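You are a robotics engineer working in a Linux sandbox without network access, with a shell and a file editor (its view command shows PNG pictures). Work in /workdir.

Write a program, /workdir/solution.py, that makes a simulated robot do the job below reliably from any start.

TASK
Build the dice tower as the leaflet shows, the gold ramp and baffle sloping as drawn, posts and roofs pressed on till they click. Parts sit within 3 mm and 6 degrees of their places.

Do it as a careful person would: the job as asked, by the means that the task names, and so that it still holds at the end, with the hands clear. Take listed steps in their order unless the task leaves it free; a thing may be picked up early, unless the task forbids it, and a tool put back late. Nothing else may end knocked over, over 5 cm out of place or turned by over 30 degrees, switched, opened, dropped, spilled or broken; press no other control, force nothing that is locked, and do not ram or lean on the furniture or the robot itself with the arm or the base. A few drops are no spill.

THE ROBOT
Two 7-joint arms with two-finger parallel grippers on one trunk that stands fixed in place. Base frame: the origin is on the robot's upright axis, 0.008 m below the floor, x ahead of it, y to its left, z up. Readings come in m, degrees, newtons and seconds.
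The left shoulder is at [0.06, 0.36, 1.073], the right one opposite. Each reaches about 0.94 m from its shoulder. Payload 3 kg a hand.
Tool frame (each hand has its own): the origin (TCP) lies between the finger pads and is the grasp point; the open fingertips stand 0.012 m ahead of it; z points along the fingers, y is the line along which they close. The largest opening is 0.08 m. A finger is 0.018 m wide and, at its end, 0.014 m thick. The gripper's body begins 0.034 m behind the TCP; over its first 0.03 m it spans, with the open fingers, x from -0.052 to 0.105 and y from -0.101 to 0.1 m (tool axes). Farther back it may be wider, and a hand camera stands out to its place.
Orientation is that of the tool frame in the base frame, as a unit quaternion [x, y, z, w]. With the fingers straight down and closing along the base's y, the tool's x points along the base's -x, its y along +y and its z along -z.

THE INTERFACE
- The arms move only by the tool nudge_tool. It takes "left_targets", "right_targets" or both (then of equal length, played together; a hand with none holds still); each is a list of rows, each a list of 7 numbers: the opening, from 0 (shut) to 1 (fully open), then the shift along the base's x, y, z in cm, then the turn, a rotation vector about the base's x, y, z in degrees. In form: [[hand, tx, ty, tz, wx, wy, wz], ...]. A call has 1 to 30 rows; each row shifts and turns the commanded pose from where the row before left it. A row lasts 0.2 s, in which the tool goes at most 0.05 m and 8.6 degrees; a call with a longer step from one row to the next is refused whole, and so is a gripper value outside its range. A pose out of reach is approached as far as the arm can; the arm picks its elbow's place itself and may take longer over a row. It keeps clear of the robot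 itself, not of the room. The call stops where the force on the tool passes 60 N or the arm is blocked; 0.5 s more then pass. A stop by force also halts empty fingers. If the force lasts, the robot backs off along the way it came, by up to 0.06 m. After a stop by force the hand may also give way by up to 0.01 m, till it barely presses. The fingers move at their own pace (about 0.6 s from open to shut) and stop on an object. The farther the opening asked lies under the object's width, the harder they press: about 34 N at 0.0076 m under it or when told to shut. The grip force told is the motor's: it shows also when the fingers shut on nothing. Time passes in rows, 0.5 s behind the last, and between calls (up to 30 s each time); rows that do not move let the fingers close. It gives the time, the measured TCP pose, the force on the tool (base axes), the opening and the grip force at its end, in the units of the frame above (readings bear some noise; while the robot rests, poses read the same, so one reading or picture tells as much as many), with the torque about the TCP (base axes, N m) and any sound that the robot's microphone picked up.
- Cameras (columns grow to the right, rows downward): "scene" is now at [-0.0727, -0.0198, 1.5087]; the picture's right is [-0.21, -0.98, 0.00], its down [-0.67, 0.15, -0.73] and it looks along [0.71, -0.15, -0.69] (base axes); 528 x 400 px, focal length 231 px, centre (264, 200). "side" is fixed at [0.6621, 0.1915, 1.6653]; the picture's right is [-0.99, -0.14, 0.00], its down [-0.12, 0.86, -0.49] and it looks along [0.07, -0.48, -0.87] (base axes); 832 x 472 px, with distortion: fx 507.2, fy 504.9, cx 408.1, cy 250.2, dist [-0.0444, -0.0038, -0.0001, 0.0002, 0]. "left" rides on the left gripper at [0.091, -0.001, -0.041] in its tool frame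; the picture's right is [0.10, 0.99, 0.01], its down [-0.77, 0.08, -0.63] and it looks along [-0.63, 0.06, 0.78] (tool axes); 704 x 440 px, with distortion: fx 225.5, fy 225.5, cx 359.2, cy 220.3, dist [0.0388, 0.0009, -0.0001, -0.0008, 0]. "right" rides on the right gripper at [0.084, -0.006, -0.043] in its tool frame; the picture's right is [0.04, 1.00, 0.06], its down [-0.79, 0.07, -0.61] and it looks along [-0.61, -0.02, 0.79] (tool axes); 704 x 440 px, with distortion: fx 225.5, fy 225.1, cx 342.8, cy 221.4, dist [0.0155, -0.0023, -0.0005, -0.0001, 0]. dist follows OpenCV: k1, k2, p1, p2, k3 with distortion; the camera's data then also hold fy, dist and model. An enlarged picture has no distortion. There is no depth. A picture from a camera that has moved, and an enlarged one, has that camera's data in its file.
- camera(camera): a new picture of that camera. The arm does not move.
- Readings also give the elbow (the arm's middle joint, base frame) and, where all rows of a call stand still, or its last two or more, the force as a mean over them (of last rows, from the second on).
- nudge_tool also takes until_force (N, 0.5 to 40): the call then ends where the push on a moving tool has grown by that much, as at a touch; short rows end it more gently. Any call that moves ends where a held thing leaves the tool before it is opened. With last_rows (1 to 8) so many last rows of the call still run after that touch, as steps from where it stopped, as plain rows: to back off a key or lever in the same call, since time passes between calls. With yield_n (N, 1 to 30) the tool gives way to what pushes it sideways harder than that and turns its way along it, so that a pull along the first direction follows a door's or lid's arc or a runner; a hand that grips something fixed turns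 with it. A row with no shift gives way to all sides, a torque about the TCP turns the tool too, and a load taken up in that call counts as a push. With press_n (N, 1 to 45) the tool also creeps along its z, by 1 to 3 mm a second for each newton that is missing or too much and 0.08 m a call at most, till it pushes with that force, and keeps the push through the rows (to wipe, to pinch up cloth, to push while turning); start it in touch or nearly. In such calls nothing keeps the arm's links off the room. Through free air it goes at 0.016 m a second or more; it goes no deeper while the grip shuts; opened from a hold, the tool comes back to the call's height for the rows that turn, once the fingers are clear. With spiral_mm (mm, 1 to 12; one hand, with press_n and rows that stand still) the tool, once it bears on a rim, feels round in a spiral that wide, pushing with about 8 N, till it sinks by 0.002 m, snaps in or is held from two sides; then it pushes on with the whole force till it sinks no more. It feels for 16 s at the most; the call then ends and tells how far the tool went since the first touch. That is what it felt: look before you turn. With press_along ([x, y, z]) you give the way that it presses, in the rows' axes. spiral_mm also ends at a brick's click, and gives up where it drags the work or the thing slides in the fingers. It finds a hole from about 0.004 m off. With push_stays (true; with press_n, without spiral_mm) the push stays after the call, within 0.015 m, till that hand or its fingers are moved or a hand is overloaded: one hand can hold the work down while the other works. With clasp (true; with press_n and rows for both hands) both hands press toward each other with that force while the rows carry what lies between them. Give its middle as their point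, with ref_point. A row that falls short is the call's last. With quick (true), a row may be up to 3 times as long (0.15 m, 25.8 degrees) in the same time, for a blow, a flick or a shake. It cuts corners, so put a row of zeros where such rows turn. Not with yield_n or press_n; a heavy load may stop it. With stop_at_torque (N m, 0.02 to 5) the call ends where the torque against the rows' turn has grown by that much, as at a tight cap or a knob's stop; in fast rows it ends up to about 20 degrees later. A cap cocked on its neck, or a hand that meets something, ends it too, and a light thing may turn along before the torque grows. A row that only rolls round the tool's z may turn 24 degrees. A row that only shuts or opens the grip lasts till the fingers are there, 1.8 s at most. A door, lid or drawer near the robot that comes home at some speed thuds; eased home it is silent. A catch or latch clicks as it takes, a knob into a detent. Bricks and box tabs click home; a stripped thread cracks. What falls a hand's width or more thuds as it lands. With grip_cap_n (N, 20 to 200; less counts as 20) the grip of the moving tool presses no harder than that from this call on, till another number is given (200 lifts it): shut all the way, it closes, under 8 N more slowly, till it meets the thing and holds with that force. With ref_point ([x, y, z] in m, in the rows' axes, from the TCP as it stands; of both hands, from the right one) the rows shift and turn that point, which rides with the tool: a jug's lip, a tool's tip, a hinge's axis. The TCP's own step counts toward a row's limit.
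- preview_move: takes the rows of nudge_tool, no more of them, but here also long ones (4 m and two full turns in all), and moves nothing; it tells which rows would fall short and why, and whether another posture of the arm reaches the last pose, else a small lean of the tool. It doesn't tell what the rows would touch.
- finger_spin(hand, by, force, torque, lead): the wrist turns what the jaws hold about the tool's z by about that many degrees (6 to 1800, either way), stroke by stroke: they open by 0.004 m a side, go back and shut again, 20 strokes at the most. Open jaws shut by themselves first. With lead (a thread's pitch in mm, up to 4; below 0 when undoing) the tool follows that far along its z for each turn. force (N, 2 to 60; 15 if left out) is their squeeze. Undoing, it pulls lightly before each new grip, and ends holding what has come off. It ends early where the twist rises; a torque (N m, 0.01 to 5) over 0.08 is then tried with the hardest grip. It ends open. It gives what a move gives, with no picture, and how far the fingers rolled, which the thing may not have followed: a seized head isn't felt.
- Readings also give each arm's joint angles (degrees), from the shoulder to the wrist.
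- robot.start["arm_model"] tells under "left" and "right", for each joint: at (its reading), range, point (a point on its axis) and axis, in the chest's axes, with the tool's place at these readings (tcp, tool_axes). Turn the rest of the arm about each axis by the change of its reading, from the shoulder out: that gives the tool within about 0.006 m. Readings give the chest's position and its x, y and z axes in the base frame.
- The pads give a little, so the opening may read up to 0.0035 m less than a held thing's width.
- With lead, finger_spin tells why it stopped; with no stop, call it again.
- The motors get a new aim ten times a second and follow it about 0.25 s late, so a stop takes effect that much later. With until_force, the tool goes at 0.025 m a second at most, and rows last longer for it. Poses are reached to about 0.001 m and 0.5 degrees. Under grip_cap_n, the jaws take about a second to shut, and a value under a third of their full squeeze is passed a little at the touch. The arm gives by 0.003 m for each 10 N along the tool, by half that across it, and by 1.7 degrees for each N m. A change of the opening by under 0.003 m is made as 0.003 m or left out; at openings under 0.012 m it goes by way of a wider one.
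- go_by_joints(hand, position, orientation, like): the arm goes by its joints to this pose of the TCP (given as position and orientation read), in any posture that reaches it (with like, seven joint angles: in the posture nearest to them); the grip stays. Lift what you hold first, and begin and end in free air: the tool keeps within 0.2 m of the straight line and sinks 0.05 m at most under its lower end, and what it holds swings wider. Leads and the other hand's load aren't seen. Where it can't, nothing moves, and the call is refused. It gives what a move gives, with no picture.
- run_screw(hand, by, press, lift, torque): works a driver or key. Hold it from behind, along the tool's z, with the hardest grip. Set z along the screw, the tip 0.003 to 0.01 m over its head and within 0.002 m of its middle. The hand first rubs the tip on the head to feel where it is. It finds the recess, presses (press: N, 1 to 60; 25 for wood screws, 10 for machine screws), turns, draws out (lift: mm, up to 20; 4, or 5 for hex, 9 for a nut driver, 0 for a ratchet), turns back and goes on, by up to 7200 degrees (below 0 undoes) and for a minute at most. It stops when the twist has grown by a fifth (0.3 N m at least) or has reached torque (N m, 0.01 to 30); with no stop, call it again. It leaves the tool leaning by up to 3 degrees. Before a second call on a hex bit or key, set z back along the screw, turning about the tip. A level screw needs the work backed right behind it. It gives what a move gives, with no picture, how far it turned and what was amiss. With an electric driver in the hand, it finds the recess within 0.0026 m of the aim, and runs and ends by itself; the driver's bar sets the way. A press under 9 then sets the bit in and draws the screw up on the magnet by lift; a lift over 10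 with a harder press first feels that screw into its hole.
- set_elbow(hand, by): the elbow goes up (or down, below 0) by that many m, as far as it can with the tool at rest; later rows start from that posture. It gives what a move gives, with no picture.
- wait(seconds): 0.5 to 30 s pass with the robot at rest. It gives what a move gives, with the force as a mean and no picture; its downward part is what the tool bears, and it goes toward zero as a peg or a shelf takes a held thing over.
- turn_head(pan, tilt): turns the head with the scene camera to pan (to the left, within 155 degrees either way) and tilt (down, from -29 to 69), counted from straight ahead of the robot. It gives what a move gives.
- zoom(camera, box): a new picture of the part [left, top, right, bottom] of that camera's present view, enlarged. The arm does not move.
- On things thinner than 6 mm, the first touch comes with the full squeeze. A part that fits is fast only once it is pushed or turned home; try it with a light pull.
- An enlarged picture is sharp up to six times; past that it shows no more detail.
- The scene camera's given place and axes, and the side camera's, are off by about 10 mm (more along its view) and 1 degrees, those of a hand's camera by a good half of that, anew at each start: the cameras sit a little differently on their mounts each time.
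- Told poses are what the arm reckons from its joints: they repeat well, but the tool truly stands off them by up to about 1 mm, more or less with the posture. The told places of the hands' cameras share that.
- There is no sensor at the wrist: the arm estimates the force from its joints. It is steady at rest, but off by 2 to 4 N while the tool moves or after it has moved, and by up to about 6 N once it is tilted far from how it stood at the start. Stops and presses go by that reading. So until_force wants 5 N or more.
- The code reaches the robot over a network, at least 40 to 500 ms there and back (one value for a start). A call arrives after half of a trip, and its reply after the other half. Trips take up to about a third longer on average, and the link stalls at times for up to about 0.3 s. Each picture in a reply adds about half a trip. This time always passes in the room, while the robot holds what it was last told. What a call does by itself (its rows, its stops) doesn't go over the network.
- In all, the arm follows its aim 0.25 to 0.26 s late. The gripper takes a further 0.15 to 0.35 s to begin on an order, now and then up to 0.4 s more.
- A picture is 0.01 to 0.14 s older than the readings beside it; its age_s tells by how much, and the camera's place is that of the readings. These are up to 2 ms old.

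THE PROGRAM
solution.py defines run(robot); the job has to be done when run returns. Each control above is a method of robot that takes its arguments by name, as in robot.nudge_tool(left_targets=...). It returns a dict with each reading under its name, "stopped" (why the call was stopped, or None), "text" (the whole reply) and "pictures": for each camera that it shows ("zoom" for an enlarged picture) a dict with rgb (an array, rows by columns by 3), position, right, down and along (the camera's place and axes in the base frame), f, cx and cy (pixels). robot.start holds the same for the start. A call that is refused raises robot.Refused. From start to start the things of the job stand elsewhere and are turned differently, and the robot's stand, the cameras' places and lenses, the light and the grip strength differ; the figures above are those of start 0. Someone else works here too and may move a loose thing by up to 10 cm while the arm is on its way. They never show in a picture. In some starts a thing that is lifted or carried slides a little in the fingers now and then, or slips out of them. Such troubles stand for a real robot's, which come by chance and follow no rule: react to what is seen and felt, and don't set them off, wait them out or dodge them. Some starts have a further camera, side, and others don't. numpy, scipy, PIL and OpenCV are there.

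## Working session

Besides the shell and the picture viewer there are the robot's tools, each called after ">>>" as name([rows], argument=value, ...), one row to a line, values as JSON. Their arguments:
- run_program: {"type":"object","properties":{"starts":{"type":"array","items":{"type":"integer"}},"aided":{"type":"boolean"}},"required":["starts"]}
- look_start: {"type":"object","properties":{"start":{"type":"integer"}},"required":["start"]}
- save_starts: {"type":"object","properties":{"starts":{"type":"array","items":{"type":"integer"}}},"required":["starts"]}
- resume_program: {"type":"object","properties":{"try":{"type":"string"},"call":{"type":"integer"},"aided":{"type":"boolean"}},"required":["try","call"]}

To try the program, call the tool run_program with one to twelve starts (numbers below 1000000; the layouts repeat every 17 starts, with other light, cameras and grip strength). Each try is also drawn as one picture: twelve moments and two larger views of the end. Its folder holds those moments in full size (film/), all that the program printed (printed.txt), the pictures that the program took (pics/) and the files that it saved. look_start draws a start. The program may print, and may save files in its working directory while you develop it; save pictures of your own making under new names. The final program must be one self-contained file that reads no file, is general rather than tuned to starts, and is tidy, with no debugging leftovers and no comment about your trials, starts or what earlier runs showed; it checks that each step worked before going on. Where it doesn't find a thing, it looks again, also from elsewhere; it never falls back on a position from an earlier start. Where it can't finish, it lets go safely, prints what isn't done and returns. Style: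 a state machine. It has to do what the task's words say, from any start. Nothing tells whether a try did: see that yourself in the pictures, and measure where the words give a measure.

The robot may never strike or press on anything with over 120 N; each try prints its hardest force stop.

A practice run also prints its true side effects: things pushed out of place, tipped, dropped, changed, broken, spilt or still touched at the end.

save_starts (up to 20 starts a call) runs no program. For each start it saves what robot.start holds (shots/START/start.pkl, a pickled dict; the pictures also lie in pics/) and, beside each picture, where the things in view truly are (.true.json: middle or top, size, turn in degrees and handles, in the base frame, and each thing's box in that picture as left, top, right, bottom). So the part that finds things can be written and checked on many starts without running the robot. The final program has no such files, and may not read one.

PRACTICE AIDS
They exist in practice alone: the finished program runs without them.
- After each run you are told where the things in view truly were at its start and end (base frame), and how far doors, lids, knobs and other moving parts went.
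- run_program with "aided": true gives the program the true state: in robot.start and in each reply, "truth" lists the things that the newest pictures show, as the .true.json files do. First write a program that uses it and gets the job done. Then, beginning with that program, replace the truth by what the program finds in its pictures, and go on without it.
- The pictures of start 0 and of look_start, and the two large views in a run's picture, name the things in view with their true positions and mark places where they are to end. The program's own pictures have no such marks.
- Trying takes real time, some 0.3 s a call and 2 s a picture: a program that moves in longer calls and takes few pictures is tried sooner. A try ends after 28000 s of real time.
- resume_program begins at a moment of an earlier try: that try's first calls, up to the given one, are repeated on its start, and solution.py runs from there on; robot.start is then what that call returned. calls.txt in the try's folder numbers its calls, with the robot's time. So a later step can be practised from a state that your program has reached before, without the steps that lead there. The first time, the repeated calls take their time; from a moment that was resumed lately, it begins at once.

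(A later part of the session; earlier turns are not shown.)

```bash
cd /workdir && cat src/20_kit.py src/40_arm.py src/50_table.py
```

```text
# ----------------------------------------------------------------- the kit

DOWN = turn(y=180)
PAD_MIDDLE = 3.0
PLINTH = 16.0
CORNER = 38.0
SLOTS = (-66.0, -22.0, 22.0, 66.0)
SLOT_FLOOR = 4.0
SIDELONG = [lean for lean in span(145, 5) if abs(lean) > 30]


@dataclass(eq=False)
class Grip:
    """The tool's pose in a part's frame, the width there, and how much less this grip is liked.

    In a shallow grip the fingertips stand on what the part lies on. In a rough
    one the part may shift as the fingers close, so it is only carried off.
    """
    pose: np.ndarray
    width: float
    cost: float
    shallow: bool = False
    rough: bool = False

    @property
    def opening(self):
        return max(self.width + 9, 15.0)


class Kind:
    """A sort of part.

    Its turns leave it looking the same. It is gripped by its holds, and when
    it has fallen by its rescues too. Its rests are how it can be let go on the
    table, upright first, and relay is what such a stop costs. By its tops a
    fingertip can draw it along while it stands.
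    """

    def __init__(self, name, colour, scale, solids, marks=(), turns=1, holds=(), rescues=(), tips=((0, 0),), pale=(),
                 tops=(), relay=12.0):
        self.name, self.colour, self.scale, self.relay = name, colour, scale, relay
        self.tops = [(np.multiply(point, scale), cost) for point, cost in tops]
        self.shape = Shape([*solids, *pale], marks, scale)
        self.pale = [Shape([solid], (), scale) for solid in pale]
        self.turns = [turn(z=360 * k / turns) for k in range(turns)]
        self.grips = [grip for hold in holds for grip in self._grips(*hold)]
        self.usual = len(self.grips)
        self.grips += [grip for hold in rescues for grip in self._grips(*hold)
                       if BODY.distance(carry(inverse(grip.pose), self.shape.points[::5])).min() > 4]
        self.costs = np.array([grip.cost for grip in self.grips])
        self.tools = np.array([[twist @ grip.pose for twist in self.turns] for grip in self.grips])
        self.rests = [self.lying(turn(*tip)) for tip in tips]

    def _grips(self, point, headings, leans, width, cost, shallow=False):
        for heading, lean in itertools.product(headings, leans):
            pose = shift(*np.multiply(point, self.scale)) @ turn(z=heading) @ turn(y=-lean) @ DOWN @ shift(z=-PAD_MIDDLE)
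            if shallow:
                side = np.sign(lean)
                beyond = (side * carry(pose, TIP)[:, 0]).max() - (side * self.shape.corners[:, 0]).max()
                pose = shift(-side * (beyond + 0.5)) @ pose
            yield Grip(pose, width * self.scale, cost, shallow)

    def lying(self, attitude):
        """The pose in this attitude with the middle over the origin and the lowest corner at its height."""
        x, y, _ = carry(attitude, self.shape.middle)
        return shift(-x, -y, -carry(attitude, self.shape.corners)[:, 2].min()) @ attitude


@dataclass(eq=False)
class Seat:
    """A part's place in the courtyard's frame.

    Ledges are the heights over that place at which a badly aimed part lands.
    From as high as slide the part is guided, and gets home by itself.
    """
    kind: Kind
    pose: np.ndarray
    ledges: tuple
    slide: float
    clicks: bool


class Kit:
    """The parts at the size that this kit has, and the leaflet's steps."""

    def __init__(self, scale):
        self.scale = scale
        self.courtyard = self._courtyard()
        self.ramp, self.baffle = self._ramp(), self._baffle()
        self.post, self.crown, self.roof = self._post(), self._crown(), self._roof()
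        self.gate, self.plain, self.window = map(self._wall, ('gate wall', 'plain wall', 'window wall'))
        self.post_rack = Kind('post rack', 'warm', scale, [box(-93, 93, -18, 18, 0, 15)], turns=2)
        self.wall_rack = Kind('wall rack', 'warm', scale, [box(-88, 88, -42, 42, 0, 15)], turns=2)
        self.leaflet = self._leaflet()
        sides = range(4)
        self.steps = [
            self._seats(self.ramp, (0, 0, -3), [0], [3]),
            self._seats(self.post, (CORNER, CORNER, -10), sides, [10], clicks=True),
            self._seats(self.gate, (-CORNER, 0, 0), [0], [119, 105], slide=90),
            self._seats(self.plain, (-CORNER, 0, 0), [1, 2, 3], [119, 105], slide=90),
            self._seats(self.baffle, (0, 0, 50), [0], [69, 55], slide=8),
            self._seats(self.window, (-CORNER, 0, 54), sides, [65, 51], slide=36),
            self._seats(self.crown, (0, 0, 105), [0], [14]),
            self._seats(self.roof, (CORNER, CORNER, 110), sides, [9], clicks=True)]
        self.parts = [step[0].kind for step in self.steps]

    def _seats(self, kind, place, sides, ledges, slide=0, clicks=False):
        return [Seat(kind, turn(z=90 * side) @ shift(*np.multiply(place, self.scale)),
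                     tuple(np.multiply(ledges, self.scale)), slide * self.scale, clicks) for side in sides]

    def _courtyard(self):
        """Its origin is the tower's middle on the plinth, with the lawn toward -x."""
        solids = [box(-56, 56, -56, 56, -14, 0), box(-146, -56, -56, 56, -14, -10), box(-146, -140, -56, 56, -14, 10)]
        solids += [box(-146, -140, y, y + 12, 10, 14) for y in range(-56, 45, 20)]
        for y in (-56, 50):
            solids.append(box(-146, -58, y, y + 6, -14, 10))
            solids += [box(x, x + 12, y, y + 6, 10, 14) for x in range(-130, -69, 20)]
        hollows = [rectangle(-27.5, 27.5, -25.5, 25.5)] + four_ways([rectangle(28.7, 47.3, 28.7, 47.3)])
        holds = [((x, y, 4), (0, 180), (-15, 0, 15), 6, cost) for x, cost in ((-72, 0), (-114, 2)) for y in (-53, 53)]
        holds.append(((-143, 0, 4), (90, 270), (-15, 0, 15), 6, 4))
        return Kind('courtyard', 'green', self.scale, solids, sum(map(outline, hollows), []), holds=holds)

    @staticmethod
    def _leaflet():
        """A tent card with its foot at the origin, cut in slices so that a height map follows its slope."""
        slope = carry(turn(y=30), [0, 0, 1])[::2]
        steps = np.linspace(0, 296, 21)
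        solids = [prism([low * slope, high * slope, (high * slope[0], 0), (low * slope[0], 0)], -205, 205)
                  for low, high in zip(steps, steps[1:])]
        lines = [((0, -196, z), (0, 196, z)) for z in (9.5, 94, 180, 265)]
        lines += [((0, y, 94), (0, y, 265)) for y in span(196, 98)]
        return Kind('leaflet', 'blue', 1.0, solids, carry(turn(y=30), lines))

    def _ramp(self):
        wedge = prism([(-27, 0), (-27, 4.5), (17, 32), (27, 32), (27, 0)], -25, 25)
        holds = [((x, 0, z), (0, 180), span(48, 8), 50, cost)
                 for x, z, cost in ((12, 18, 0), (17, 28, 1.5), (0, 17, 2), (-10, 15, 6))]
        tops = [((22, 0, 32), 0), ((20, -17, 32), 5), ((20, 17, 32), 5)]
        rescues = [((x, y, z), (heading, heading + 180), span(175, 7), width, cost) for x, y, z, heading, width, cost in (
            (12, 0, 16, 0, 50, 1), (0, 0, 10, 0, 50, 2), (0, -12, 4, 90, 54, 5), (0, 12, 4, 90, 54, 5))]
        return Kind('ramp', 'warm', self.scale, [wedge], holds=holds, rescues=rescues, tops=tops,
                    tips=((0, 0), (0, 25), (0, -25), (25, 0), (-25, 0), (0, 90)))

    def _baffle(self):
        solids = [box(-43, -24, -28.2, 28.2, 0, 4), box(24, 43, -28.2, 28.2, 0, 4),
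                  box(-24, 24, 24, 43, 0, 4), box(-24, 24, -43, -24, 0, 4),
                  prism([(-27, 0), (-27, 30), (-20, 30), (-1, 5), (-1, 0)], -24, 24)]
        holds = [((-13, 0, z), (0, 180), span(40, 5), 48, cost) for z, cost in ((17, 0), (23, 1))]
        return Kind('baffle', 'warm', self.scale, solids, holds=holds, tops=[((34, 0, 4), 0), ((-23.5, 0, 30), 2)])

    def _post(self):
        solids = four_ways([hull(box(2.45, 9, 2.45, 9, 10, 111), box(4.3, 9, 4.3, 9, 115, 115))])
        solids += [box(-9, 9, -9, 9, 0.7, 10), box(-4.7, 4.7, -4.7, 4.7, 0, 115),
                   hull(ring(4, 115), ring(4, 126), ring(2.6, 129))]
        rescues = [((0, 0, z), (0,), SIDELONG, 18, 1, True) for z in (102, 80, 55, 20)]
        return Kind('post', 'blue', self.scale, solids, turns=4, holds=[((0, 0, 102), (0,), span(50, 5), 18, 0)],
                    rescues=rescues, tips=((0, 0), (0, 90)))

    def _wall(self, name):
        gate = name == 'gate wall'
        jamb = hull(box(-2.1, 2.1, 20, 30.6, 0, 50), box(-1.7, 1.7, 33, 33, 2, 48))
        solids = [box(-2.1, 2.1, -20, 20, 40 if gate else 0, 50), jamb, jamb * [1, -1, 1]]
        lines = [((20 if gate else 11, z), (30.2, z)) for z in grid([10, 20, 30, 40], [-0.3, 0.3]).sum(1)]
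        lines += [((30.2, 0), (30.2, 50)), ((20, 10), (20, 20)), ((20, 30), (20, 40)), ((10, 40), (10, 50))]
        if name == 'window wall':
            lines += outline([(0, 11.5), (8, 11.5), (8, 29), (5, 35), (0, 39)], closed=False)
            lines += outline([(10.7, 10), (10.7, 33), (6.5, 39), (0, 43)], closed=False)
        joints = [np.c_[[x, x], line] * [1, side, 1] for line in lines for x in (-2.1, 2.1) for side in (-1, 1)]
        holds = [((0, 0, 43), (90,), span(20, 10), 4, 0), ((0, 0, 44), (0,), span(50, 5), 66, 1)]
        rescues = [((0, 0, z), (0,), leans, 66, cost, shallow) for z in (44, 32, 20, 8)
                   for leans, cost, shallow in ((span(170, 10), 2, False), (SIDELONG, 4, True))]
        return Kind(name, None, self.scale, solids, joints, turns=2, holds=holds, rescues=rescues,
                    tips=((0, 0), (0, 90)), relay=40.0)

    def _crown(self):
        side = [box(27, 52, -52, 52, 0, 5), box(46, 52, -22, 22, 5, 14)]
        side += [box(46, 52, y, y + 10, 14, 19) for y in (-22, -5, 12)]
        holes = sum(map(outline, four_ways([ring(4.7, 5, CORNER, CORNER)])), [])
        return Kind('crown', 'blue', self.scale, four_ways(side), holes, turns=4,
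                    holds=[((49, 0, 17), (90, 270), span(20, 10), 6, 0)],
                    tops=[(point, 0) for point in four_ways([(33, 0, 5)])])

    def _roof(self):
        solids = [hull(ring(12.55, 16), ring(6, 26.6)), hull(ring(6, 26.6), ring(0.8, 40))]
        rescues = [((-3 * np.sin(np.radians(lean)), 0, 13), (0,), (lean,), 24.5, 2) for lean in span(175, 7)]
        return Kind('roof', 'red', self.scale, solids, turns=24, holds=[((0, 0, 15), (0,), span(36, 12), 24.5, 0)],
                    rescues=rescues, tips=((0, 0), (0, 15), (0, 30), (0, 88), (0, 116)),
                    pale=[hull(ring(12.1, 0), ring(12.1, 16))])


# ---------------------------------------------------------------- the arms

UPPER_ARM, FOREARM, FOREARM_KINK = 326.6, 392.8, 12.1
WRIST_BACK, WRIST_ASIDE = 207.0, 88.0
FULLY_OPEN = 80.0
TOUCH_N = 8


def pad_solids():
    """A finger's pad with its crossed grooves; its face is at y = 0."""
    angles = np.radians(np.arange(0, 91, 15))
    arc = list(zip(4.35 + 4.4 * np.cos(angles), 7.1 + 4.4 * np.sin(angles)))
    half = [prism([(0, -6), (8.75, -6), (0, 11.5)] + arc, 1.5, 9.5),
            hull(box(0, 8.75, 1.5, 1.5, -6, 2.8), box(2.3, 8.75, 0, 0, -6, 0.5)),
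            hull(prism([(0, 11.5), (8.75, 2.8), (0, 2.8)] + arc, 1.5, 1.5),
                 prism([(2.3, 11.5), (8.75, 5.1), (2.3, 5.1)] + arc, 0, 0))]
    return half + [solid * [-1, 1, 1] for solid in half]


PAD = Shape(pad_solids(), spacing=0.8)
LINK = Shape([hull(box(-9, 9, 7.5, 14, -6, -6), box(-10.5, 10.5, 17, 26, -22, -22)),
              box(-10.5, 10.5, 11, 26, -34, -22)], spacing=3)
TIP = box(-8.75, 8.75, 0, 14, -6, 12)
FINGER = Shape([TIP] + LINK.solids, spacing=3)
BODY = Shape([hull(box(-19, 19, -101, 101, -34, -34), box(-23, 23, -103, 103, -60, -60),
                   box(-30, 30, -104, 104, -155, -110)),
              box(-52, -22, -20, 20, -102, -62), box(75, 130, -26, 26, -82, -37),
              hull(box(28, 36, -8, 8, -120, -105), box(85, 92, -14, 14, -75, -60)),
              hull(ring(46, -110, sides=12), ring(46, -200, sides=12))], spacing=4)
BODY_SKIN = np.vstack([BODY.points, surface(BODY.solids, 6)])
ROUND_HINGE = ring(54, 0)[:, :2]
WRIST_SKIN = surface([hull(box(-48, 0, -52, 52, -82, 52), prism(ROUND_HINGE + [WRIST_ASIDE, 0], -56, 56))], 12)
FOREARM_SKIN = surface([hull(prism(ROUND_HINGE, -125, 125), box(-300, -300, -58, 58, -58, 58))], 14)


def fingers_at(tool, opening, shape=FINGER):
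    return [(shape, tool @ turn(z=side) @ shift(y=opening / 2)) for side in (0, 180)]


@functools.lru_cache(maxsize=None)
def hand_skin(opening):
    skin = np.vstack([FINGER.points, surface(FINGER.solids, 4)])
    return np.vstack([BODY_SKIN] + [carry(pose, skin) for _, pose in fingers_at(np.eye(4), opening)])


def lowest_spot(attitude):
    """Where shut fingers in this attitude touch a level face, from the tool's origin."""
    corners = np.vstack([carry(pose, TIP) for _, pose in fingers_at(attitude, 0)])
    lowest = corners[:, 2].min()
    return np.r_[corners[corners[:, 2] < lowest + 0.5, :2].mean(0), lowest]


def camera_pose(picture):
    right = unit(np.asarray(picture['right'], float))
    return frame_of(1000 * np.asarray(picture['position']), right, unit(np.cross(picture['along'], right)))


class Trouble(Exception):
    """A step did not work out."""


class Arm:
    """One arm with its hand and camera. Moves are reckoned from the measured pose."""

    def __init__(self, robot, side):
        self.robot, self.side, self.reply = robot, side, robot.start
        self.outward = 1 if side == 'left' else -1
        self.shoulder = 1000 * np.add(robot.start['chest position'], robot.start['arm_model'][side]['point'][0])
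        self.lens = robot.start['pictures'][side]
        self.mount = inverse(self.pose) @ camera_pose(self.lens)
        self.mount_error = np.eye(4)
        self.white = np.ones(3)
        self.opening = FULLY_OPEN
        self.clicked = False

    def reading(self, name):
        return np.asarray(self.reply[f'{self.side}_{name}'], float)

    @property
    def pose(self):
        pose = shift(*1000 * self.reading('position'))
        pose[:3, :3] = Rotation.from_quat(self.reading('orientation')).as_matrix()
        return pose

    @property
    def width(self):
        return 1000 * float(self.reading('width'))

    def station(self, ahead, outward):
        """An upright hand at about the shoulder's height."""
        return shift(*self.shoulder + [ahead, outward * self.outward, -10]) @ DOWN

    def bearing(self, point):
        return float(np.degrees(np.arctan2(point[1] - self.shoulder[1], point[0] - self.shoulder[0])))

    def attitudes(self, point):
        """All sorts of ways to hold the hand at a point."""
        leans = [(0, 0), (0, -20), (90, 20), (-90, 20), (0, 10), *itertools.product(span(24, 12), (20, 30, 40, 50))]
        return np.array([turn(z=self.bearing(point) + aside) @ turn(y=-lean) @ turn(z=heading) @ DOWN
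                         for aside, lean in leans for heading in range(0, 360, 15)])

    def posture(self, tools):
        """With the elbow up: the wrist's and the forearm's frames, and how far the arm is stretched."""
        along = tools[..., :3, 2]
        flange = tools[..., :3, 3] - WRIST_BACK * along
        wrist = flange + WRIST_ASIDE * unit(self.shoulder - flange)
        for _ in range(2):
            out = wrist - self.shoulder
            stretch = length(out)
            bend = np.arccos(np.clip((FOREARM ** 2 + stretch ** 2 - UPPER_ARM ** 2) / (2 * FOREARM * stretch), -1, 1))
            slope = (np.arcsin(out[..., 2] / stretch) - bend - np.radians(FOREARM_KINK))[..., None]
            forearm = unit(out * [1, 1, 0]) * np.cos(slope) + [0, 0, 1] * np.sin(slope)
            back = unit(along * dot(forearm, along)[..., None] - forearm)
            wrist = flange + WRIST_ASIDE * back
        hinge = np.cross(along, back)
        return frame_of(flange, back, hinge), frame_of(wrist, forearm, hinge), length(wrist - self.shoulder)

    def roll(self, tools, wrist):
        """The last joint's angle from the middle of its range."""
        back, aside = (dot(wrist[..., :3, k], tools[..., :3, 0]) for k in (0, 1))
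        return wrap(45 * self.outward - np.degrees(np.arctan2(aside, back)))

    def strain(self, tools):
        """How awkward poses are for the arm; infinite where they are out of reach."""
        wrist, forearm, stretch = self.posture(tools)
        roll = self.roll(tools, wrist)
        lean = np.degrees(np.arccos(np.clip(-tools[..., 2, 2], -1, 1)))
        possible = ((300 < stretch) & (stretch < 715) & (abs(roll) < 155) & (lean < 62)
                    & (dot(forearm[..., :3, 0], tools[..., :3, 2]) < 0.97))
        effort = (np.maximum(stretch - 660, 0) / 40) ** 3 + (roll / 145) ** 8 + (lean / 20) ** 2
        return np.where(possible, effort, np.inf)

    def between(self, start, goal, step, degrees=7.5):
        """Poses from start to goal, turning the way round that the last joint allows."""
        leans, yaws = [], []
        for pose in (start, goal):
            leans.append(unit(np.cross([0, 0, -1], pose[:3, 2])) * tilt_of(pose @ DOWN))
            yaws.append(yaw_of(turn(*-leans[-1]) @ pose @ DOWN))
        about = [self.roll(pose, self.posture(pose)[0]) + self.bearing(place_of(pose)) for pose in (start, goal)]
        spin = wrap(yaws[1] - yaws[0] - about[1] + about[0]) + about[1] - about[0]
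        way, tip = place_of(goal) - place_of(start), leans[1] - leans[0]
        count = int(np.ceil(max(length(way) / step, (abs(spin) + length(tip)) / degrees, 1)))
        return [shift(*place_of(start) + share * way) @ turn(*leans[0] + share * tip) @ turn(z=yaws[0] + share * spin)
                @ DOWN for share in np.arange(1, count + 1) / count]

    def through(self, poses, step, degrees=3):
        """Poses from where the hand is through all of these."""
        return [pose for a, b in zip([self.pose] + poses, poses) for pose in self.between(a, b, step, degrees)]

    def follow(self, poses, **options):
        """Moves through the poses, a row each. Returns whether it got through without a stop."""
        rows = [np.r_[self.opening / FULLY_OPEN, (place_of(b) - place_of(a)) / 10, turn_between(a, b)].tolist()
                for a, b in zip([self.pose] + poses, poses)]
        for first in range(0, len(rows), 30):
            self.reply = self.robot.nudge_tool(**{f'{self.side}_targets': rows[first:first + 30]}, **options)
            heard = [line for line in self.reply['text'].splitlines() if line.startswith('heard')]
            self.clicked |= any('snap' in line or 'click' in line for line in heard)
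            if self.reply['stopped']:
                return False
        return True

    def glide(self, goal, step=12, **options):
        return self.follow(self.between(self.pose, goal, step), **options)

    def rise(self, height, step=12, **options):
        return self.glide(shift(z=height) @ self.pose, step, **options)

    def set_fingers(self, opening):
        self.opening = min(opening, FULLY_OPEN)
        self.follow([self.pose] * 3)

    def look(self, points=None, margin=12.0):
        """An enlarged picture round these points, or the camera's whole view."""
        size = np.array(self.lens['rgb'].shape[1::-1], float) - 0.1
        middle, extent = size / 2, size
        if points is not None:
            seen = carry(inverse(self.pose @ self.mount @ self.mount_error), np.reshape(points, (-1, 3)))
            per_mm = self.lens['f'] / np.maximum(seen[:, 2:], 20)
            pixels = seen[:, :2] * per_mm + [self.lens['cx'], self.lens['cy']]
            low, high = (pixels - margin * per_mm).min(0).clip(0, size), (pixels + margin * per_mm).max(0).clip(0, size)
            middle, extent = (low + high) / 2, size * np.clip(((high - low) / size).max(), 1 / 6, 1)
        corner = np.clip(middle - extent / 2, 0, size - extent)
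        self.reply = {**self.reply, **self.robot.zoom(camera=self.side, box=np.r_[corner, corner + extent].tolist())}
        picture = self.reply['pictures']['zoom']
        return View(picture, camera_pose(picture) @ self.mount_error, fingers_at(self.pose, self.width), self.white)


# --------------------------------------------------------------- the table

HEADROOM = 25.0


@dataclass(eq=False)
class Thing:
    """A thing on the table, with the seat or the rack that it is in. A stray is a part that had to be sought."""
    kind: Kind
    pose: np.ndarray
    seat: Seat = None
    rack: object = None
    stray: bool = False

    @property
    def corners(self):
        return carry(self.pose, self.kind.shape.corners)

    @property
    def middle(self):
        return carry(self.pose, self.kind.shape.middle)

    @property
    def stands(self):
        return tilt_of(self.pose) < 5

    @property
    def tops(self):
        """The places by which a fingertip can draw the thing along, with how much less each is liked."""
        if self.stands:
            return [(carry(self.pose, point), cost) for point, cost in self.kind.tops]
        shape = self.kind.shape
        offsets = np.vstack([np.eye(3), -np.eye(3)]) * 0.35 * np.ptp(shape.corners, axis=0) @ self.pose[:2, :3].T
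        tops = np.array([[*self.middle[:2] + offset, self.corners[:, 2].max()]
                         for offset in [0, *offsets[length(offsets) > 10]]])
        return [(top, 0) for top in tops[shape.distance(carry(inverse(self.pose), tops)) < 3]]

    @property
    def footprint(self):
        return self.corners[ConvexHull(self.corners[:, :2]).vertices]


def pairs_of(things):
    return [(thing.kind.shape, thing.pose) for thing in things]


def corners_of(things):
    return np.vstack([thing.corners for thing in things])


class Table:
    """What is known of the table top.

    The front's frame lies on the near edge, with x inward. Misses are the tool's poses in grips that failed.
    """

    def __init__(self, kit, courtyard_pose):
        self.kit = kit
        self.level = courtyard_pose[2, 3] - PLINTH * kit.scale
        self.courtyard = Thing(kit.courtyard, courtyard_pose)
        self.things = [self.courtyard]
        self.front = None
        self.misses = []

    def copy(self):
        twin = copy.copy(self)
        twin.things = [copy.copy(thing) for thing in self.things]
        twin.courtyard = twin.things[0]
        return twin

    def all_but(self, *some):
        return [thing for thing in self.things if thing not in some]

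    def loose(self, *kinds):
        return [thing for thing in self.things if thing.kind in kinds and not thing.seat]

    @property
    def tower(self):
        return [self.courtyard] + [thing for thing in self.things if thing.seat]

    def group(self, thing):
        """What stands together with a thing, the tower or a rack with its stock; the base comes first."""
        base = thing.rack or thing
        return self.tower if thing in self.tower else [base] + [each for each in self.things if each.rack is base]

    @property
    def ceiling(self):
        """The height over which a hand meets nothing."""
        tallest = max(thing.corners[:, 2].max() for thing in self.tower)
        return max(tallest, self.level + 136 * self.kit.scale) + HEADROOM

    def put_courtyard(self, pose):
        for thing in self.tower:
            thing.pose = pose @ thing.seat.pose if thing.seat else pose

    def put_in(self, thing, seat):
        thing.seat, thing.pose = seat, self.courtyard.pose @ seat.pose

    def open_seats(self):
        """The empty seats of the leaflet's first unfinished step."""
        taken = [thing.seat for thing in self.things]
        steps = ([seat for seat in step if seat not in taken] for step in self.kit.steps)
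        return next((step for step in steps if step), [])

    def seat_under(self, thing):
        """The open seat in which a thing sits, or None."""
        for seat, twist in itertools.product(self.open_seats(), thing.kind.turns):
            seated = Thing(seat.kind, self.courtyard.pose @ seat.pose @ twist)
            if seat.kind is thing.kind and length(seated.corners - thing.corners).max() < 3:
                return seat
        return None


class Terrain:
    """A height map of some things, with a cell for each square millimetre."""
    ORIGIN, CELLS = np.array([200, -1150]), np.array([1000, 2300])
    MARGINS = (1, 3, 6)

    def __init__(self, things, level):
        self.level = level
        self.heights = np.zeros(self.CELLS, np.uint8)
        solids = [carry(thing.pose, solid) for thing in things for solid in thing.kind.shape.solids]
        for solid in sorted(solids, key=lambda corners: corners[:, 2].max()):
            eighths = (8 * (solid[:, :2] - self.ORIGIN))[:, ::-1].round().astype(np.int32)
            height = int(np.clip(np.ceil(solid[:, 2].max() - level), 1, 255))
            cv2.fillConvexPoly(self.heights, cv2.convexHull(eighths), height, shift=3)
        self.widened = [cv2.dilate(self.heights, np.ones((2 * margin + 1,) * 2)) for margin in self.MARGINS]

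    def cells(self, points):
        x, y = (np.clip((points[..., k] + (0.5 - self.ORIGIN[k])).astype(int), 0, self.CELLS[k] - 1) for k in (0, 1))
        return x * self.CELLS[1] + y

    def sunk(self, points):
        """For each margin, how deep the deepest of the points lies in something."""
        cells, over = self.cells(points), points[..., 2] - self.level
        return np.stack([(layer.take(cells) - over).max(-1) for layer in self.widened], -1)

    def rises(self, arm, tools, opening):
        """For each margin, how much higher the hand has to be to keep it."""
        wrist, forearm, _ = arm.posture(tools)
        hand = self.sunk(carry(tools, hand_skin(round(opening)))) + [1, 1.5, 2]
        links = np.maximum(self.sunk(carry(wrist, WRIST_SKIN)), self.sunk(carry(forearm, FOREARM_SKIN)))
        return np.maximum(hand, links[..., -1:] + [5, 15, 30]).clip(0)

    def distances(self):
        """The layer of distances to the nearest thing; below zero within one."""
        outside, inside = (cv2.distanceTransform(mask.astype(np.uint8), cv2.DIST_L2, 5)
                           for mask in (self.heights == 0, self.heights > 0))
        return outside - np.maximum(inside - 1, 0)
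```

```bash
cd /workdir && cat dev/run_job.py dev/x_flat.py dev/hooks.py && cat dev/lg.sh dev/tr.py dev/stat.py && ls runs | tail -30
```

```text
def run(robot):
    robot = Counting(robot); state = None
    if 'RESUME' in globals():
        import base64
        d = min(pickle.loads(base64.b64decode(RESUME)), key=lambda d: abs(d['clock'] - robot.start['clock'])); globals()['PARTS'] = d['parts']; robot.start = {**d['start'], **{k: v for k, v in robot.start.items() if k != 'pictures'}}
        for p in robot.start['pictures'].values(): p['rgb'] = np.zeros((440, 704, 3))
    job = _SAVE['job'] = Job(robot); crew = _SAVE['crew'] = job.crew; state = job.survey
    if 'RESUME' in globals():
        restore(crew, d); _N[0] = d['n']; state = getattr(job, d['state'])
    states = {}
    try:
        while state:
            name = state.__name__
            if name in ('plan', 'choose_site'):
                dump(crew, 'table.pkl'); d = pickle.load(open('table.pkl', 'rb'))
                d.update(n=_N[0], state=name, start={**{k: v for k, v in robot.start.items() if k != 'truth'}, 'pictures': {s: {k: v for k, v in p.items() if k != 'rgb'} for s, p in robot.start['pictures'].items()}}); states[_N[0]] = d
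                _SAVE['target'] = None
                if len(crew.table.tower) > globals().get('PARTS', 99): break
            if name not in ('plan', 'check', 'fit'): log(name.upper(), say(job.handling.move) if name in ('take', 'drag') else '')
            n = len(job.troubles); state = job.advance(state)
            if len(job.troubles) > n: log('TROUBLE', job.troubles[-1][1])
            if time.time() - _T0 > globals().get('CAP', 4000 if 'RESUME' in globals() else 9000): break
    except Exception as e:
        log(traceback.format_exc()); print(repr(e))
    print('troubles', len(job.troubles), 'parts', crew.table and len(crew.table.tower) - 1, 'calls', _N[0], 'secs', round(time.time() - _T0))
    pickle.dump(_SAVE['trace'], open('trace.pkl', 'wb')); pickle.dump(states, open('states.pkl', 'wb')); pickle.dump(_SAVE['views'], open('views.pkl', 'wb'))
def run(robot):
    robot = Counting(robot)
    job = _SAVE['job'] = Job(robot); crew = _SAVE['crew'] = job.crew
    try:
        crew.survey(); t = crew.table; kit = t.kit; P = Planner(crew.arms, t, True); moves = []
        for w in sorted(t.loose(kit.plain, kit.window), key=lambda w: w.middle[0])[:4]:
            ter = P.terrain([w]); taking = P.holds(w.kind, w.pose, ter)
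            for spot in P.spots(45, ter, []):
                for (a, arm), dy in itertools.product(enumerate(crew.arms), (-30, 0, 30)):
                    pose = shift(*spot) @ turn(z=arm.bearing(spot) + 180 + dy) @ w.kind.rests[1]
                    leaving = P.holds(w.kind, pose, ter, 8); leaving[1 - a] = np.inf
                    tools = np.array([shift(z=3) @ pose @ g.pose for z in (44, 25) for g in w.kind._grips((0, 0, z), (0,), (45, 65, 90), 66, 0, True)])
                    if P.efforts(tools, 75, ter, 160)[a].max() < np.inf: moves.append(P.join(w, taking, pose, leaving))
        m = min(moves, key=lambda m: m.cost); log(say(m)); w, arm = m.thing, m.arm
        h = job.handling = Handling(crew, m); h.take(); h.set_down(); w.stray = True
        for z, lean, how in [(44, 45, ''), (25, 45, ''), (25, 90, ''), (44, 75, ''), (44, 45, 'soft'), (44, 45, 'slow'), (32, 45, ''), (44, 45, '')]:
            g = next(w.kind._grips((0, 0, z), (0,), (lean,), 66, 0, True))
            cands = [replace(g, pose=tw @ g.pose) for tw in w.kind.turns]
            g = min(cands, key=lambda g: (w.pose @ g.pose)[2, 2])
            if P.efforts((shift(z=3) @ w.pose @ g.pose)[None], 75, P.terrain([w]), 160)[crew.arms.index(arm)].max() == np.inf: log('skip', z, lean); continue
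            log('TRIAL', z, lean, how)
            h = job.handling = Handling(crew, Move(0, w, None, arm, g, m.goal))
            try:
                arm.follow([arm.pose], grip_cap_n=20 if how == 'soft' else 200)
                h.grasp(); at = arm.pose; h.origin = w.pose
                log('  tcp over level %.1f' % (at[2, 3] - t.level), 'tip %.1f' % (carry(at, TIP)[:, 2].min() - t.level))
                def report(name):
                    arm.look(); tr = [x for x in _SAVE['truth'] if 'wall' in x['name'] and 'rack' not in x['name']]
                    tr = min(tr, key=lambda x: length(np.array(x['centre']) * 1000 - place_of(arm.pose)))
                    log('  ', name, 'w %.1f' % arm.width, 'in tool', carry(inverse(arm.pose), np.array(tr['centre']) * 1000).round(1), 'tilt', tr['tilt'], 'F', arm.reading('grasp_force')); h.feel()
                report('shut'); arm.rise(20, 4); report('20')
                arm.rise(140, 7 if how == 'slow' else 28); report('160')
                robot.wait(seconds=10); report('waited')
                h.set_down()
            except Trouble as e:
                log('TROUBLE', e); h.withdraw(); crew.comb(w)
    except Exception as e:
        log(traceback.format_exc()); print(repr(e))
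    pickle.dump(_SAVE['trace'], open('trace.pkl', 'wb')); pickle.dump(_SAVE['views'], open('views.pkl', 'wb'))


# ---- development hooks
import pickle, time, traceback, builtins
np.set_printoptions(suppress=True, precision=2, linewidth=200)
_LOG = open('log.txt', 'w'); _T0 = time.time(); _N = [0]; _SAVE = dict(views=[])
def log(*a):
    print('[%3d %4.0fs]' % (_N[0], time.time() - _T0), *a, file=_LOG, flush=True)
def brief(T): return '%s yaw %.1f tilt %.1f' % (place_of(T).round(1), yaw_of(T), tilt_of(T))
class Counting:
    def __init__(s, r): s._r = r; s.start = r.start; s.Refused = r.Refused; s.truth = {}
    def __getattr__(s, n):
        def call(**k):
            out = getattr(s._r, n)(**k); _N[0] += 1
            side = 'left' if 'left_targets' in k or k.get('camera') == 'left' else 'right'
            _SAVE.setdefault('trace', {})[_N[0]] = (n, side, k, {a: b for a, b in out.items() if a.startswith(side) or a in ('clock', 'stopped')})
            extra = [l for l in out['text'].split('\n') if l and not l.startswith(('stops so far', 'clock', 'left_', 'right_', 'chest', 'head ', 'left joints', 'right joints'))]
            if extra and n != 'zoom': log('   !', ' | '.join(extra)[:330].replace('the commanded pose now lies on the row\'s line, as far along as the tool got', ''))
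            if n == 'zoom': _SAVE['truth'] = out.get('truth'); _SAVE['pic'] = out['pictures']['zoom']
            return out
        return call
def spy(owner, name, after):
    f = getattr(owner, name) if owner else globals()[name]
    static = owner and isinstance(owner.__dict__[name], staticmethod)
    def g(*a, **k):
        r = f(*a, **k); after(r, *a, **k); return r
    if owner: setattr(owner, name, staticmethod(g) if static else g)
    else: globals()[name] = g
def _look(v, arm, *a, **k):
    v.n = _N[0]; _SAVE['views'].append(dict(n=v.n, pose=v.pose, tool=arm.pose, width=arm.width, white=arm.white, side=arm.side, truth=_SAVE['truth'], f=v.focal, cx=v.centre[0] + .5, cy=v.centre[1] + .5, told=camera_pose(_SAVE['pic']),
        jpg=cv2.imencode('.jpg', np.asarray(_SAVE['pic']['rgb'], np.uint8)[..., ::-1], [cv2.IMWRITE_JPEG_QUALITY, 95, cv2.IMWRITE_JPEG_SAMPLING_FACTOR, cv2.IMWRITE_JPEG_SAMPLING_FACTOR_444])[1].tobytes()))
spy(Arm, 'look', _look)
spy(Crew, 'calibrate', lambda r, c, arm: log('calibrated', arm.side, place_of(arm.mount_error), turn_between(np.eye(4), arm.mount_error), arm.white, 'f', arm.lens['f']))
spy(Crew, '_measure_courtyard', lambda r, c, kit, arm, *a: log('court', r, brief(c.table.courtyard.pose), 'scale %.4f level %.2f' % (c.table.kit.scale, c.table.level), place_of(arm.mount_error), turn_between(np.eye(4), arm.mount_error), _SAVE['shares']))
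spy(None, 'adjust', lambda r, *a: _SAVE.update(shares=np.array([m.mean() for m in r[1]])))
spy(None, 'fits', lambda r, *a, **k: _SAVE.update(share=np.array([x[1] for x in r]), cm=[]))
spy(None, 'colour_match', lambda r, *a, **k: _SAVE['cm'].append(r))
spy(Crew, '_courtyard_at', lambda r, *a: log('court at', r[0] is not None and brief(r[0]), _SAVE.get('share')))
spy(Crew, '_recognise', lambda r, c, kind, v, g, *a: log('  recognise', kind.name, 'view', v.n, g.mean(0).round(), 'share', _SAVE['share'], 'fill,spill', *np.array(_SAVE['cm']).T, 'FOUND ' + brief(r[0].pose) if r else ''))
spy(Crew, 'inspect_racks', lambda r, c: [log('  ', w.kind.name, brief(w.pose), np.array(t)) for w, t in r.items()])
spy(Crew, 'find_front', lambda r, c: log('front', brief(c.table.front)))
def dump(crew, name):
    t = crew.table
    seats = sum(t.kit.steps, []) if t else []
    pickle.dump(dict(scale=t.kit.scale, level=t.level, front=t.front, things=[(x.kind.name, x.pose, x.seat and seats.index(x.seat), x.rack and t.things.index(x.rack)) for x in t.things],
        arms=[(a.mount, a.mount_error, a.white, a.opening, {k: v for k, v in a.lens.items() if k != 'rgb'}, a in crew.out) for a in crew.arms]) if t else None, open(name, 'wb'))
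def compare(crew, truth):
    for t in truth or []:
        c = np.array(t['centre']) * 1000; key = t['name'].split()[-1]
        mine = [x for x in crew.table.things if x.kind.name.split()[-1] == key]
        if mine:
            m = min(mine, key=lambda x: length(x.middle - c)); d = m.middle - c
            dy = wrap(yaw_of(m.pose) - t['yaw'] - 90, 360 / len(m.kind.turns))
            bad = length(d) > 3 or abs(dy) > 2 or (key == 'wall' and m.kind.name != t['name'])
            log('   truth', t['name'], d.round(1), round(dy, 1), 'tilt', t['tilt'], 'BAD' if bad else '')
            if bad: print('BAD', t['name'], m.kind.name, d.round(1), round(dy, 1))
def six(T): return np.r_[place_of(T), turn_between(np.eye(4), T)].round(2)
def table_state(crew):
    t = crew.table; seats = sum(t.kit.steps, [])
    return dict(scale=t.kit.scale, level=t.level, front=t.front, things=[(x.kind.name, x.pose, x.seat and seats.index(x.seat), x.rack and t.things.index(x.rack)) for x in t.things])
def restore(crew, d):
    kit = Kit(d['scale']); kinds = {k.name: k for k in vars(kit).values() if isinstance(k, Kind)}; seats = sum(kit.steps, [])
    t = crew.table = Table(kit, d['things'][0][1]); t.level = d['level']; t.front = d['front']
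    t.things += [Thing(kinds[n], p, None if s is None else seats[s]) for n, p, s, rk in d['things'][1:]]
    for x, (n, p, s, rk) in zip(t.things, d['things']):
        if rk: x.rack = t.things[rk]
        x.stray = not x.stands
    crew.out = set()
    for a, s in zip(crew.arms, d['arms']):
        a.mount, a.mount_error, a.white, a.opening, lens, out = s; a.lens = dict(lens, rgb=np.zeros((440, 704, 3)))
        if out: crew.out.add(a)
def around(owner, name, before, after):
    f = getattr(owner, name)
    def g(*a, **k):
        b = before(*a, **k)
        try: r = f(*a, **k)
        except Trouble as e: log('  ', name, 'TROUBLE', e, 'shares', _SAVE.get('share')); raise
        after(b, r, *a, **k); return r
    setattr(owner, name, g)
def vs_truth(thing):
    key = thing.kind.name.split()[-1]
    ts = [t for t in _SAVE.get('truth') or [] if t['name'].split()[-1] == key]
    if not ts: return ''
    t = min(ts, key=lambda t: length(np.array(t['centre']) * 1000 - thing.middle))
    return 'vs truth %s yaw %.1f tilt %s/%.1f' % ((thing.middle - np.array(t['centre']) * 1000).round(1), wrap(yaw_of(thing.pose) - t['yaw'], 90), t['tilt'], tilt_of(thing.pose))
def hyp(): r = _SAVE['refits']; return [r[0], max(r[1:4]), max(r[4:7])] + r[7:] if len(r) > 4 else r
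def _note_table(v, arm, *a, **k):
    c = _SAVE.get('crew')
    if c and c.table: _SAVE['views'][-1]['table'] = table_state(c)
spy(Arm, 'look', _note_table)
spy(None, 'refit', lambda r, *a, **k: _SAVE.setdefault('refits', []).append(round(r[1], 2)))
around(Crew, 'sight', lambda c, arm, t, *a: (t.pose.copy(), _SAVE.update(refits=[]))[0], lambda b, r, c, arm, t, *a: log('  sight' if r else '  UNSEEN', t.kind.name, six(inverse(b) @ t.pose)[[0, 1, 2, 5]], _SAVE['refits'][0], _SAVE['share'][:1], vs_truth(t)))
around(Handling, 'grasp', lambda *a: 0, lambda b, r, h: log('  grasped width %.1f/%.1f' % (h.arm.width, h.grip.width), six(h.held @ h.grip.pose), h.arm.reading('contact_force')))
spy(None, 'presence', lambda r, *a: _SAVE.setdefault('pres', []).append(round(r, 2)))
around(Crew, 'sees_seated', lambda *a: _SAVE.update(pres=[]), lambda b, r, c, arm, t: log('  seated' if r else '  NOT SEATED', t.kind.name, _SAVE['pres'], vs_truth(t)))
spy(Crew, '_likeliest', lambda r, c, t, *a: log('    likeliest', [(round(m, 2), carry(p, t.kind.shape.middle).round().tolist(), round(tilt_of(p))) for m, p in r[:1]]))
spy(Crew, 'seek', lambda r, c, t, near: log('  SEEK', t.kind.name, near.round(), r and brief(t.pose), vs_truth(t)))
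around(Handling, 'carry_over', lambda h, *a: _SAVE.update(refits=[]), lambda b, r, h, *a: log('  in hand', six(h.held @ h.grip.pose), hyp(), 'w %.1f' % h.arm.width, vs_truth(h.thing)))
def _aimed(b, r, h, *a):
    _SAVE['target'] = r; log('  aim: hand', six(h.held @ h.grip.pose), 'tower', six(inverse(h.goal) @ r), hyp(), vs_truth(h.thing))
around(Handling, 'aim', lambda h, *a: _SAVE.update(refits=[]), _aimed)
around(Handling, 'steer', lambda *a: _N[0], lambda b, r, h, goal, p, tol: tol < 0.4 and log('  steered', _N[0] - b, carry(h.arm.pose, p) - carry(goal, p), turn_between(goal, h.arm.pose)))
def _followed(b, r, arm, poses, **k):
    h = _SAVE['job'].handling
    if k and h and h.held is not None and _SAVE.get('target') is not None:
        log('  ', {a: b for a, b in k.items() if a != 'press_along'}, 'free' if r else 'STOP', 'at', six(inverse(_SAVE['target']) @ arm.pose @ h.held), 'F', arm.reading('contact_force'), 'w %.1f' % arm.width, 'CLICK' if arm.clicked else '')
    elif r and not k and length(place_of(arm.pose) - place_of(poses[-1])) > 5: log('   SHORT', place_of(arm.pose) - place_of(poses[-1]))
around(Arm, 'follow', lambda *a, **k: 0, _followed)
def say(m):
    if not m.arm: return '%s: none %.0f' % (m.thing.kind.name, m.cost)
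    return '%s by %s width %.0f lean %+d cost %.1f %s' % (m.thing.kind.name, m.arm.side, m.grip.width, round(np.degrees(np.arcsin(-m.grip.pose[2, 0]))), m.cost, place_of(m.seat.pose).round() if m.seat else 'aside ' + brief(m.goal)) + (' ROUGH' if m.grip.rough else ' shallow' if m.grip.shallow else '')
spy(Sites, 'in_the_way', lambda r, s, p: len(p) > 1 and log('  path', len(p), brief(p[0]), '->', brief(p[-1])))
#, lambda r, j: len(j.path) > 1 and log('  path', len(j.path), 'aside' if j.hemmed_in else '', brief(j.path[0]), '->', brief(j.path[-1])))
#!/bin/bash
# lg.sh run from to [grep -v pattern]
awk -v a=$2 -v b=$3 '{s=$0; gsub(/[\[\]]/," ",s); split(s,f," "); if ($0 !~ /^\[/) {if (on) print} else {on=(f[1]+0>=a && f[1]+0<=b); if (on) print}}' /workdir/runs/$1/log.txt | sed -e 's/^\[ *\([0-9]*\) *[0-9]*s\]/\1/; s/  */ /g; s/\[ /[/g; s/ \]/]/g; s/stopped in row \([0-9]*\).*changed[^|]*/row \1/; s/\([0-9]\.[0-9]\)[0-9]\( -\?[0-9]\+\.[0-9]*\)\{0\}\b\(XX\)/\1/g; s/vs truth/T/; s/until_force/uf/' | grep -Ev "${4:-^$}" | cut -c1-200
import pickle,numpy as np,sys
np.set_printoptions(suppress=True,precision=1,linewidth=200)
T=pickle.load(open('/workdir/runs/%s/trace.pkl'%sys.argv[1],'rb'))
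for n in range(int(sys.argv[2]),int(sys.argv[3])+1):
    name,side,k,r=T[n]
    if side+'_position' not in r: continue
    rows=np.array(k.get(side+'_targets',[[0]*7]))
    print(' '.join(' '.join(map(str,(n,side[0],len(rows),rows[0,0].round(2),(rows[:,1:].sum(0)*[10,10,10,1,1,1]),'->',np.array(r[side+'_position'])*1000,r[side+'_contact_force'],round(r[side+'_width']*1000,1),r['clock'],r[side+'_joint angles'] if len(sys.argv)>4 else '',(r['stopped'] or '')[-20:]))).split()))
import re,sys,glob
# stat.py runprefix : one line per run: per part: aims, stop heights
for d in sorted(glob.glob('/workdir/runs/%s*'%sys.argv[1]),key=lambda s:int(s.split('start')[1])):
    try: L=open(d+'/log.txt').read()
    except OSError: continue
    out=[]
    for blk in re.split(r'\] TAKE ',L)[1:]:
        m=re.match(r'(\w\w)[\w ]* by (\w)\w+ width (\d+) lean (\S+) cost (\S+) (\S+)',blk)
        if not m: continue
        hs=[float(x.split()[2]) for x in re.findall(r"until_force': \d+\} \w+ at \[([^\]]*)\]",blk)]
        tag=m[1]+('e' if int(m[3])>55 else '')+m[2].upper()+(m[4] if m[4]!='+0' else '')
        out.append(tag+('>aside' if m[6]=='aside' else ':'+'/'.join('%.0f'%h if abs(h)>9 else '%.1f'%h for h in hs[:5]))+('!' if 'TROUBLE' in blk else ''))
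    print(d.split('/')[-1][4:],' '.join(out))
020_start13
020_start15
020_start2
020_start5
020_start7
021_start20
021_start22
021_start23
021_start24
021_start25
021_start27
021_start28
021_start29
021_start30
021_start31
021_start32
021_start43
023_start1
023_start11
023_start12
023_start13
023_start3
023_start6
023_start7
023_start9
024_start1
024_start11
024_start12
025_start13
026_start12
```

```bash
cd /workdir && cat dev/t_site.py && cat dev/run_slips.py && cat dev/sub.py
```

```text
exec(open('/workdir/dev/off.py').read())
arms=fake_arms()
def play(t,verbose=True):
    out=[]
    for _ in range(28):
        if not t.open_seats(): break
        m=next((m for m in Planner(arms,t).proposals() if m.arm),None)
        if m is None: out.append('STUCK'); break
        out.append(say(m)+('' if m.seat else '>drag%s'%(place_of(m.goal)-place_of(m.thing.pose))[:2].round() if not m.grip.width else '>aside%d'%tilt_of(m.goal)))
        m.thing.rack=None
        if m.seat: t.put_in(m.thing,m.seat)
        else:
            m.thing.pose=m.goal
            if 1<tilt_of(m.goal)<45:
                ax=m.goal[:3,2]; p=about(m.thing.middle,turn(*unit(np.cross(ax,UP))*tilt_of(m.goal)))@m.goal; m.thing.pose=settled(m.thing.kind.shape,shift(z=t.level-p[2,3])@p,t.level)
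    return out
if __name__=='__main__':
  for n in map(int,sys.argv[1:]):
    t=layout(n); P=Planner(arms,t); t0=time.time(); S=Sites(P); path=S.best_path(); t1=time.time()
    Image.fromarray(topmap(t,[(p,(255,170,170)) for p in path[::3]]+[(path[-1],(200,0,0))],.5,str(n))).save('/tmp/site%02d.png'%n)
    pre=[]
    for x in S.in_the_way(path):
        m=P.route(x,keep_free=[(q,80) for p in path for q in carry(p, grid([-90, -45, 0], [0], [0]))]); pre.append(say(m)); x.pose=m.goal if m.arm else x.pose
    p=path
    while len(p)>1:
        m=P.tow(p); c=len(m.path or [0])-1; pre.append('tow%d/%.0f'%(c,m.cost))
        if not c: break
        p=p[c:]; t.put_courtyard(p[0])
    print(n,'path',len(path),*pre,'|',*play(t),'%.0fs %.0fs'%(t1-t0,time.time()-t1),flush=True)


_travel = Handling.travel; _PLAN = {}
def _slipping(h, target):
    t = h.table; n = len(t.tower) - 1; arm = h.arm
    if not _PLAN:
        rng = _PLAN['rng'] = np.random.default_rng(int(t.level * 1000))
        _PLAN['at'] = {int(rng.integers(1, 5)), int(rng.integers(5, 9)), int(rng.choice([0, 9, 14, 10, 11, 12, 13])), int(rng.integers(15, 19))}
    rng = _PLAN['rng']
    if n not in _PLAN['at'] or not h.move.seat or 'RESUME' in globals(): return _travel(h, target)
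    _PLAN['at'].remove(n); log('FORCED DROP', h.thing.kind.name)
    way = (place_of(target) - h.thing.middle) * [1, 1, 0] * rng.uniform(0.2, 1.0) if rng.random() < 0.25 else None
    if way is None:
        arm.glide(shift(*rng.uniform(-2.5, 2.5, 2), rng.uniform(30, 80)) @ arm.pose, 28); arm.opening = h.grip.width + 4; arm.rise(75, 25)
    else:
        arm.glide(h.crew.cruising(arm.pose, [carry(h.held, h.thing.kind.shape.corners)]), 28); arm.glide(shift(*way * 0.6) @ arm.pose, 28); arm.opening = h.grip.width + 4; arm.glide(shift(*unit(way) * 75) @ arm.pose, 25)
    arm.set_fingers(0)
    return False
Handling.travel = _slipping
CAP = 7500
def sub(f,a,b):
    import glob
    f=glob.glob('/workdir/src/%s*'%f)[0] if f[:2].isdigit() else '/workdir/'+f
    s=open(f).read(); assert s.count(a)==1,(f,a,s.count(a)); open(f,'w').write(s.replace(a,b))
def between(f,a,b,new):
    import glob
    f=glob.glob('/workdir/src/%s*'%f)[0] if f[:2].isdigit() else '/workdir/'+f
    s=open(f).read(); i=s.index(a); j=s.index(b,i) if b else len(s)
    open(f,'w').write(s[:i]+new+s[j:])
```

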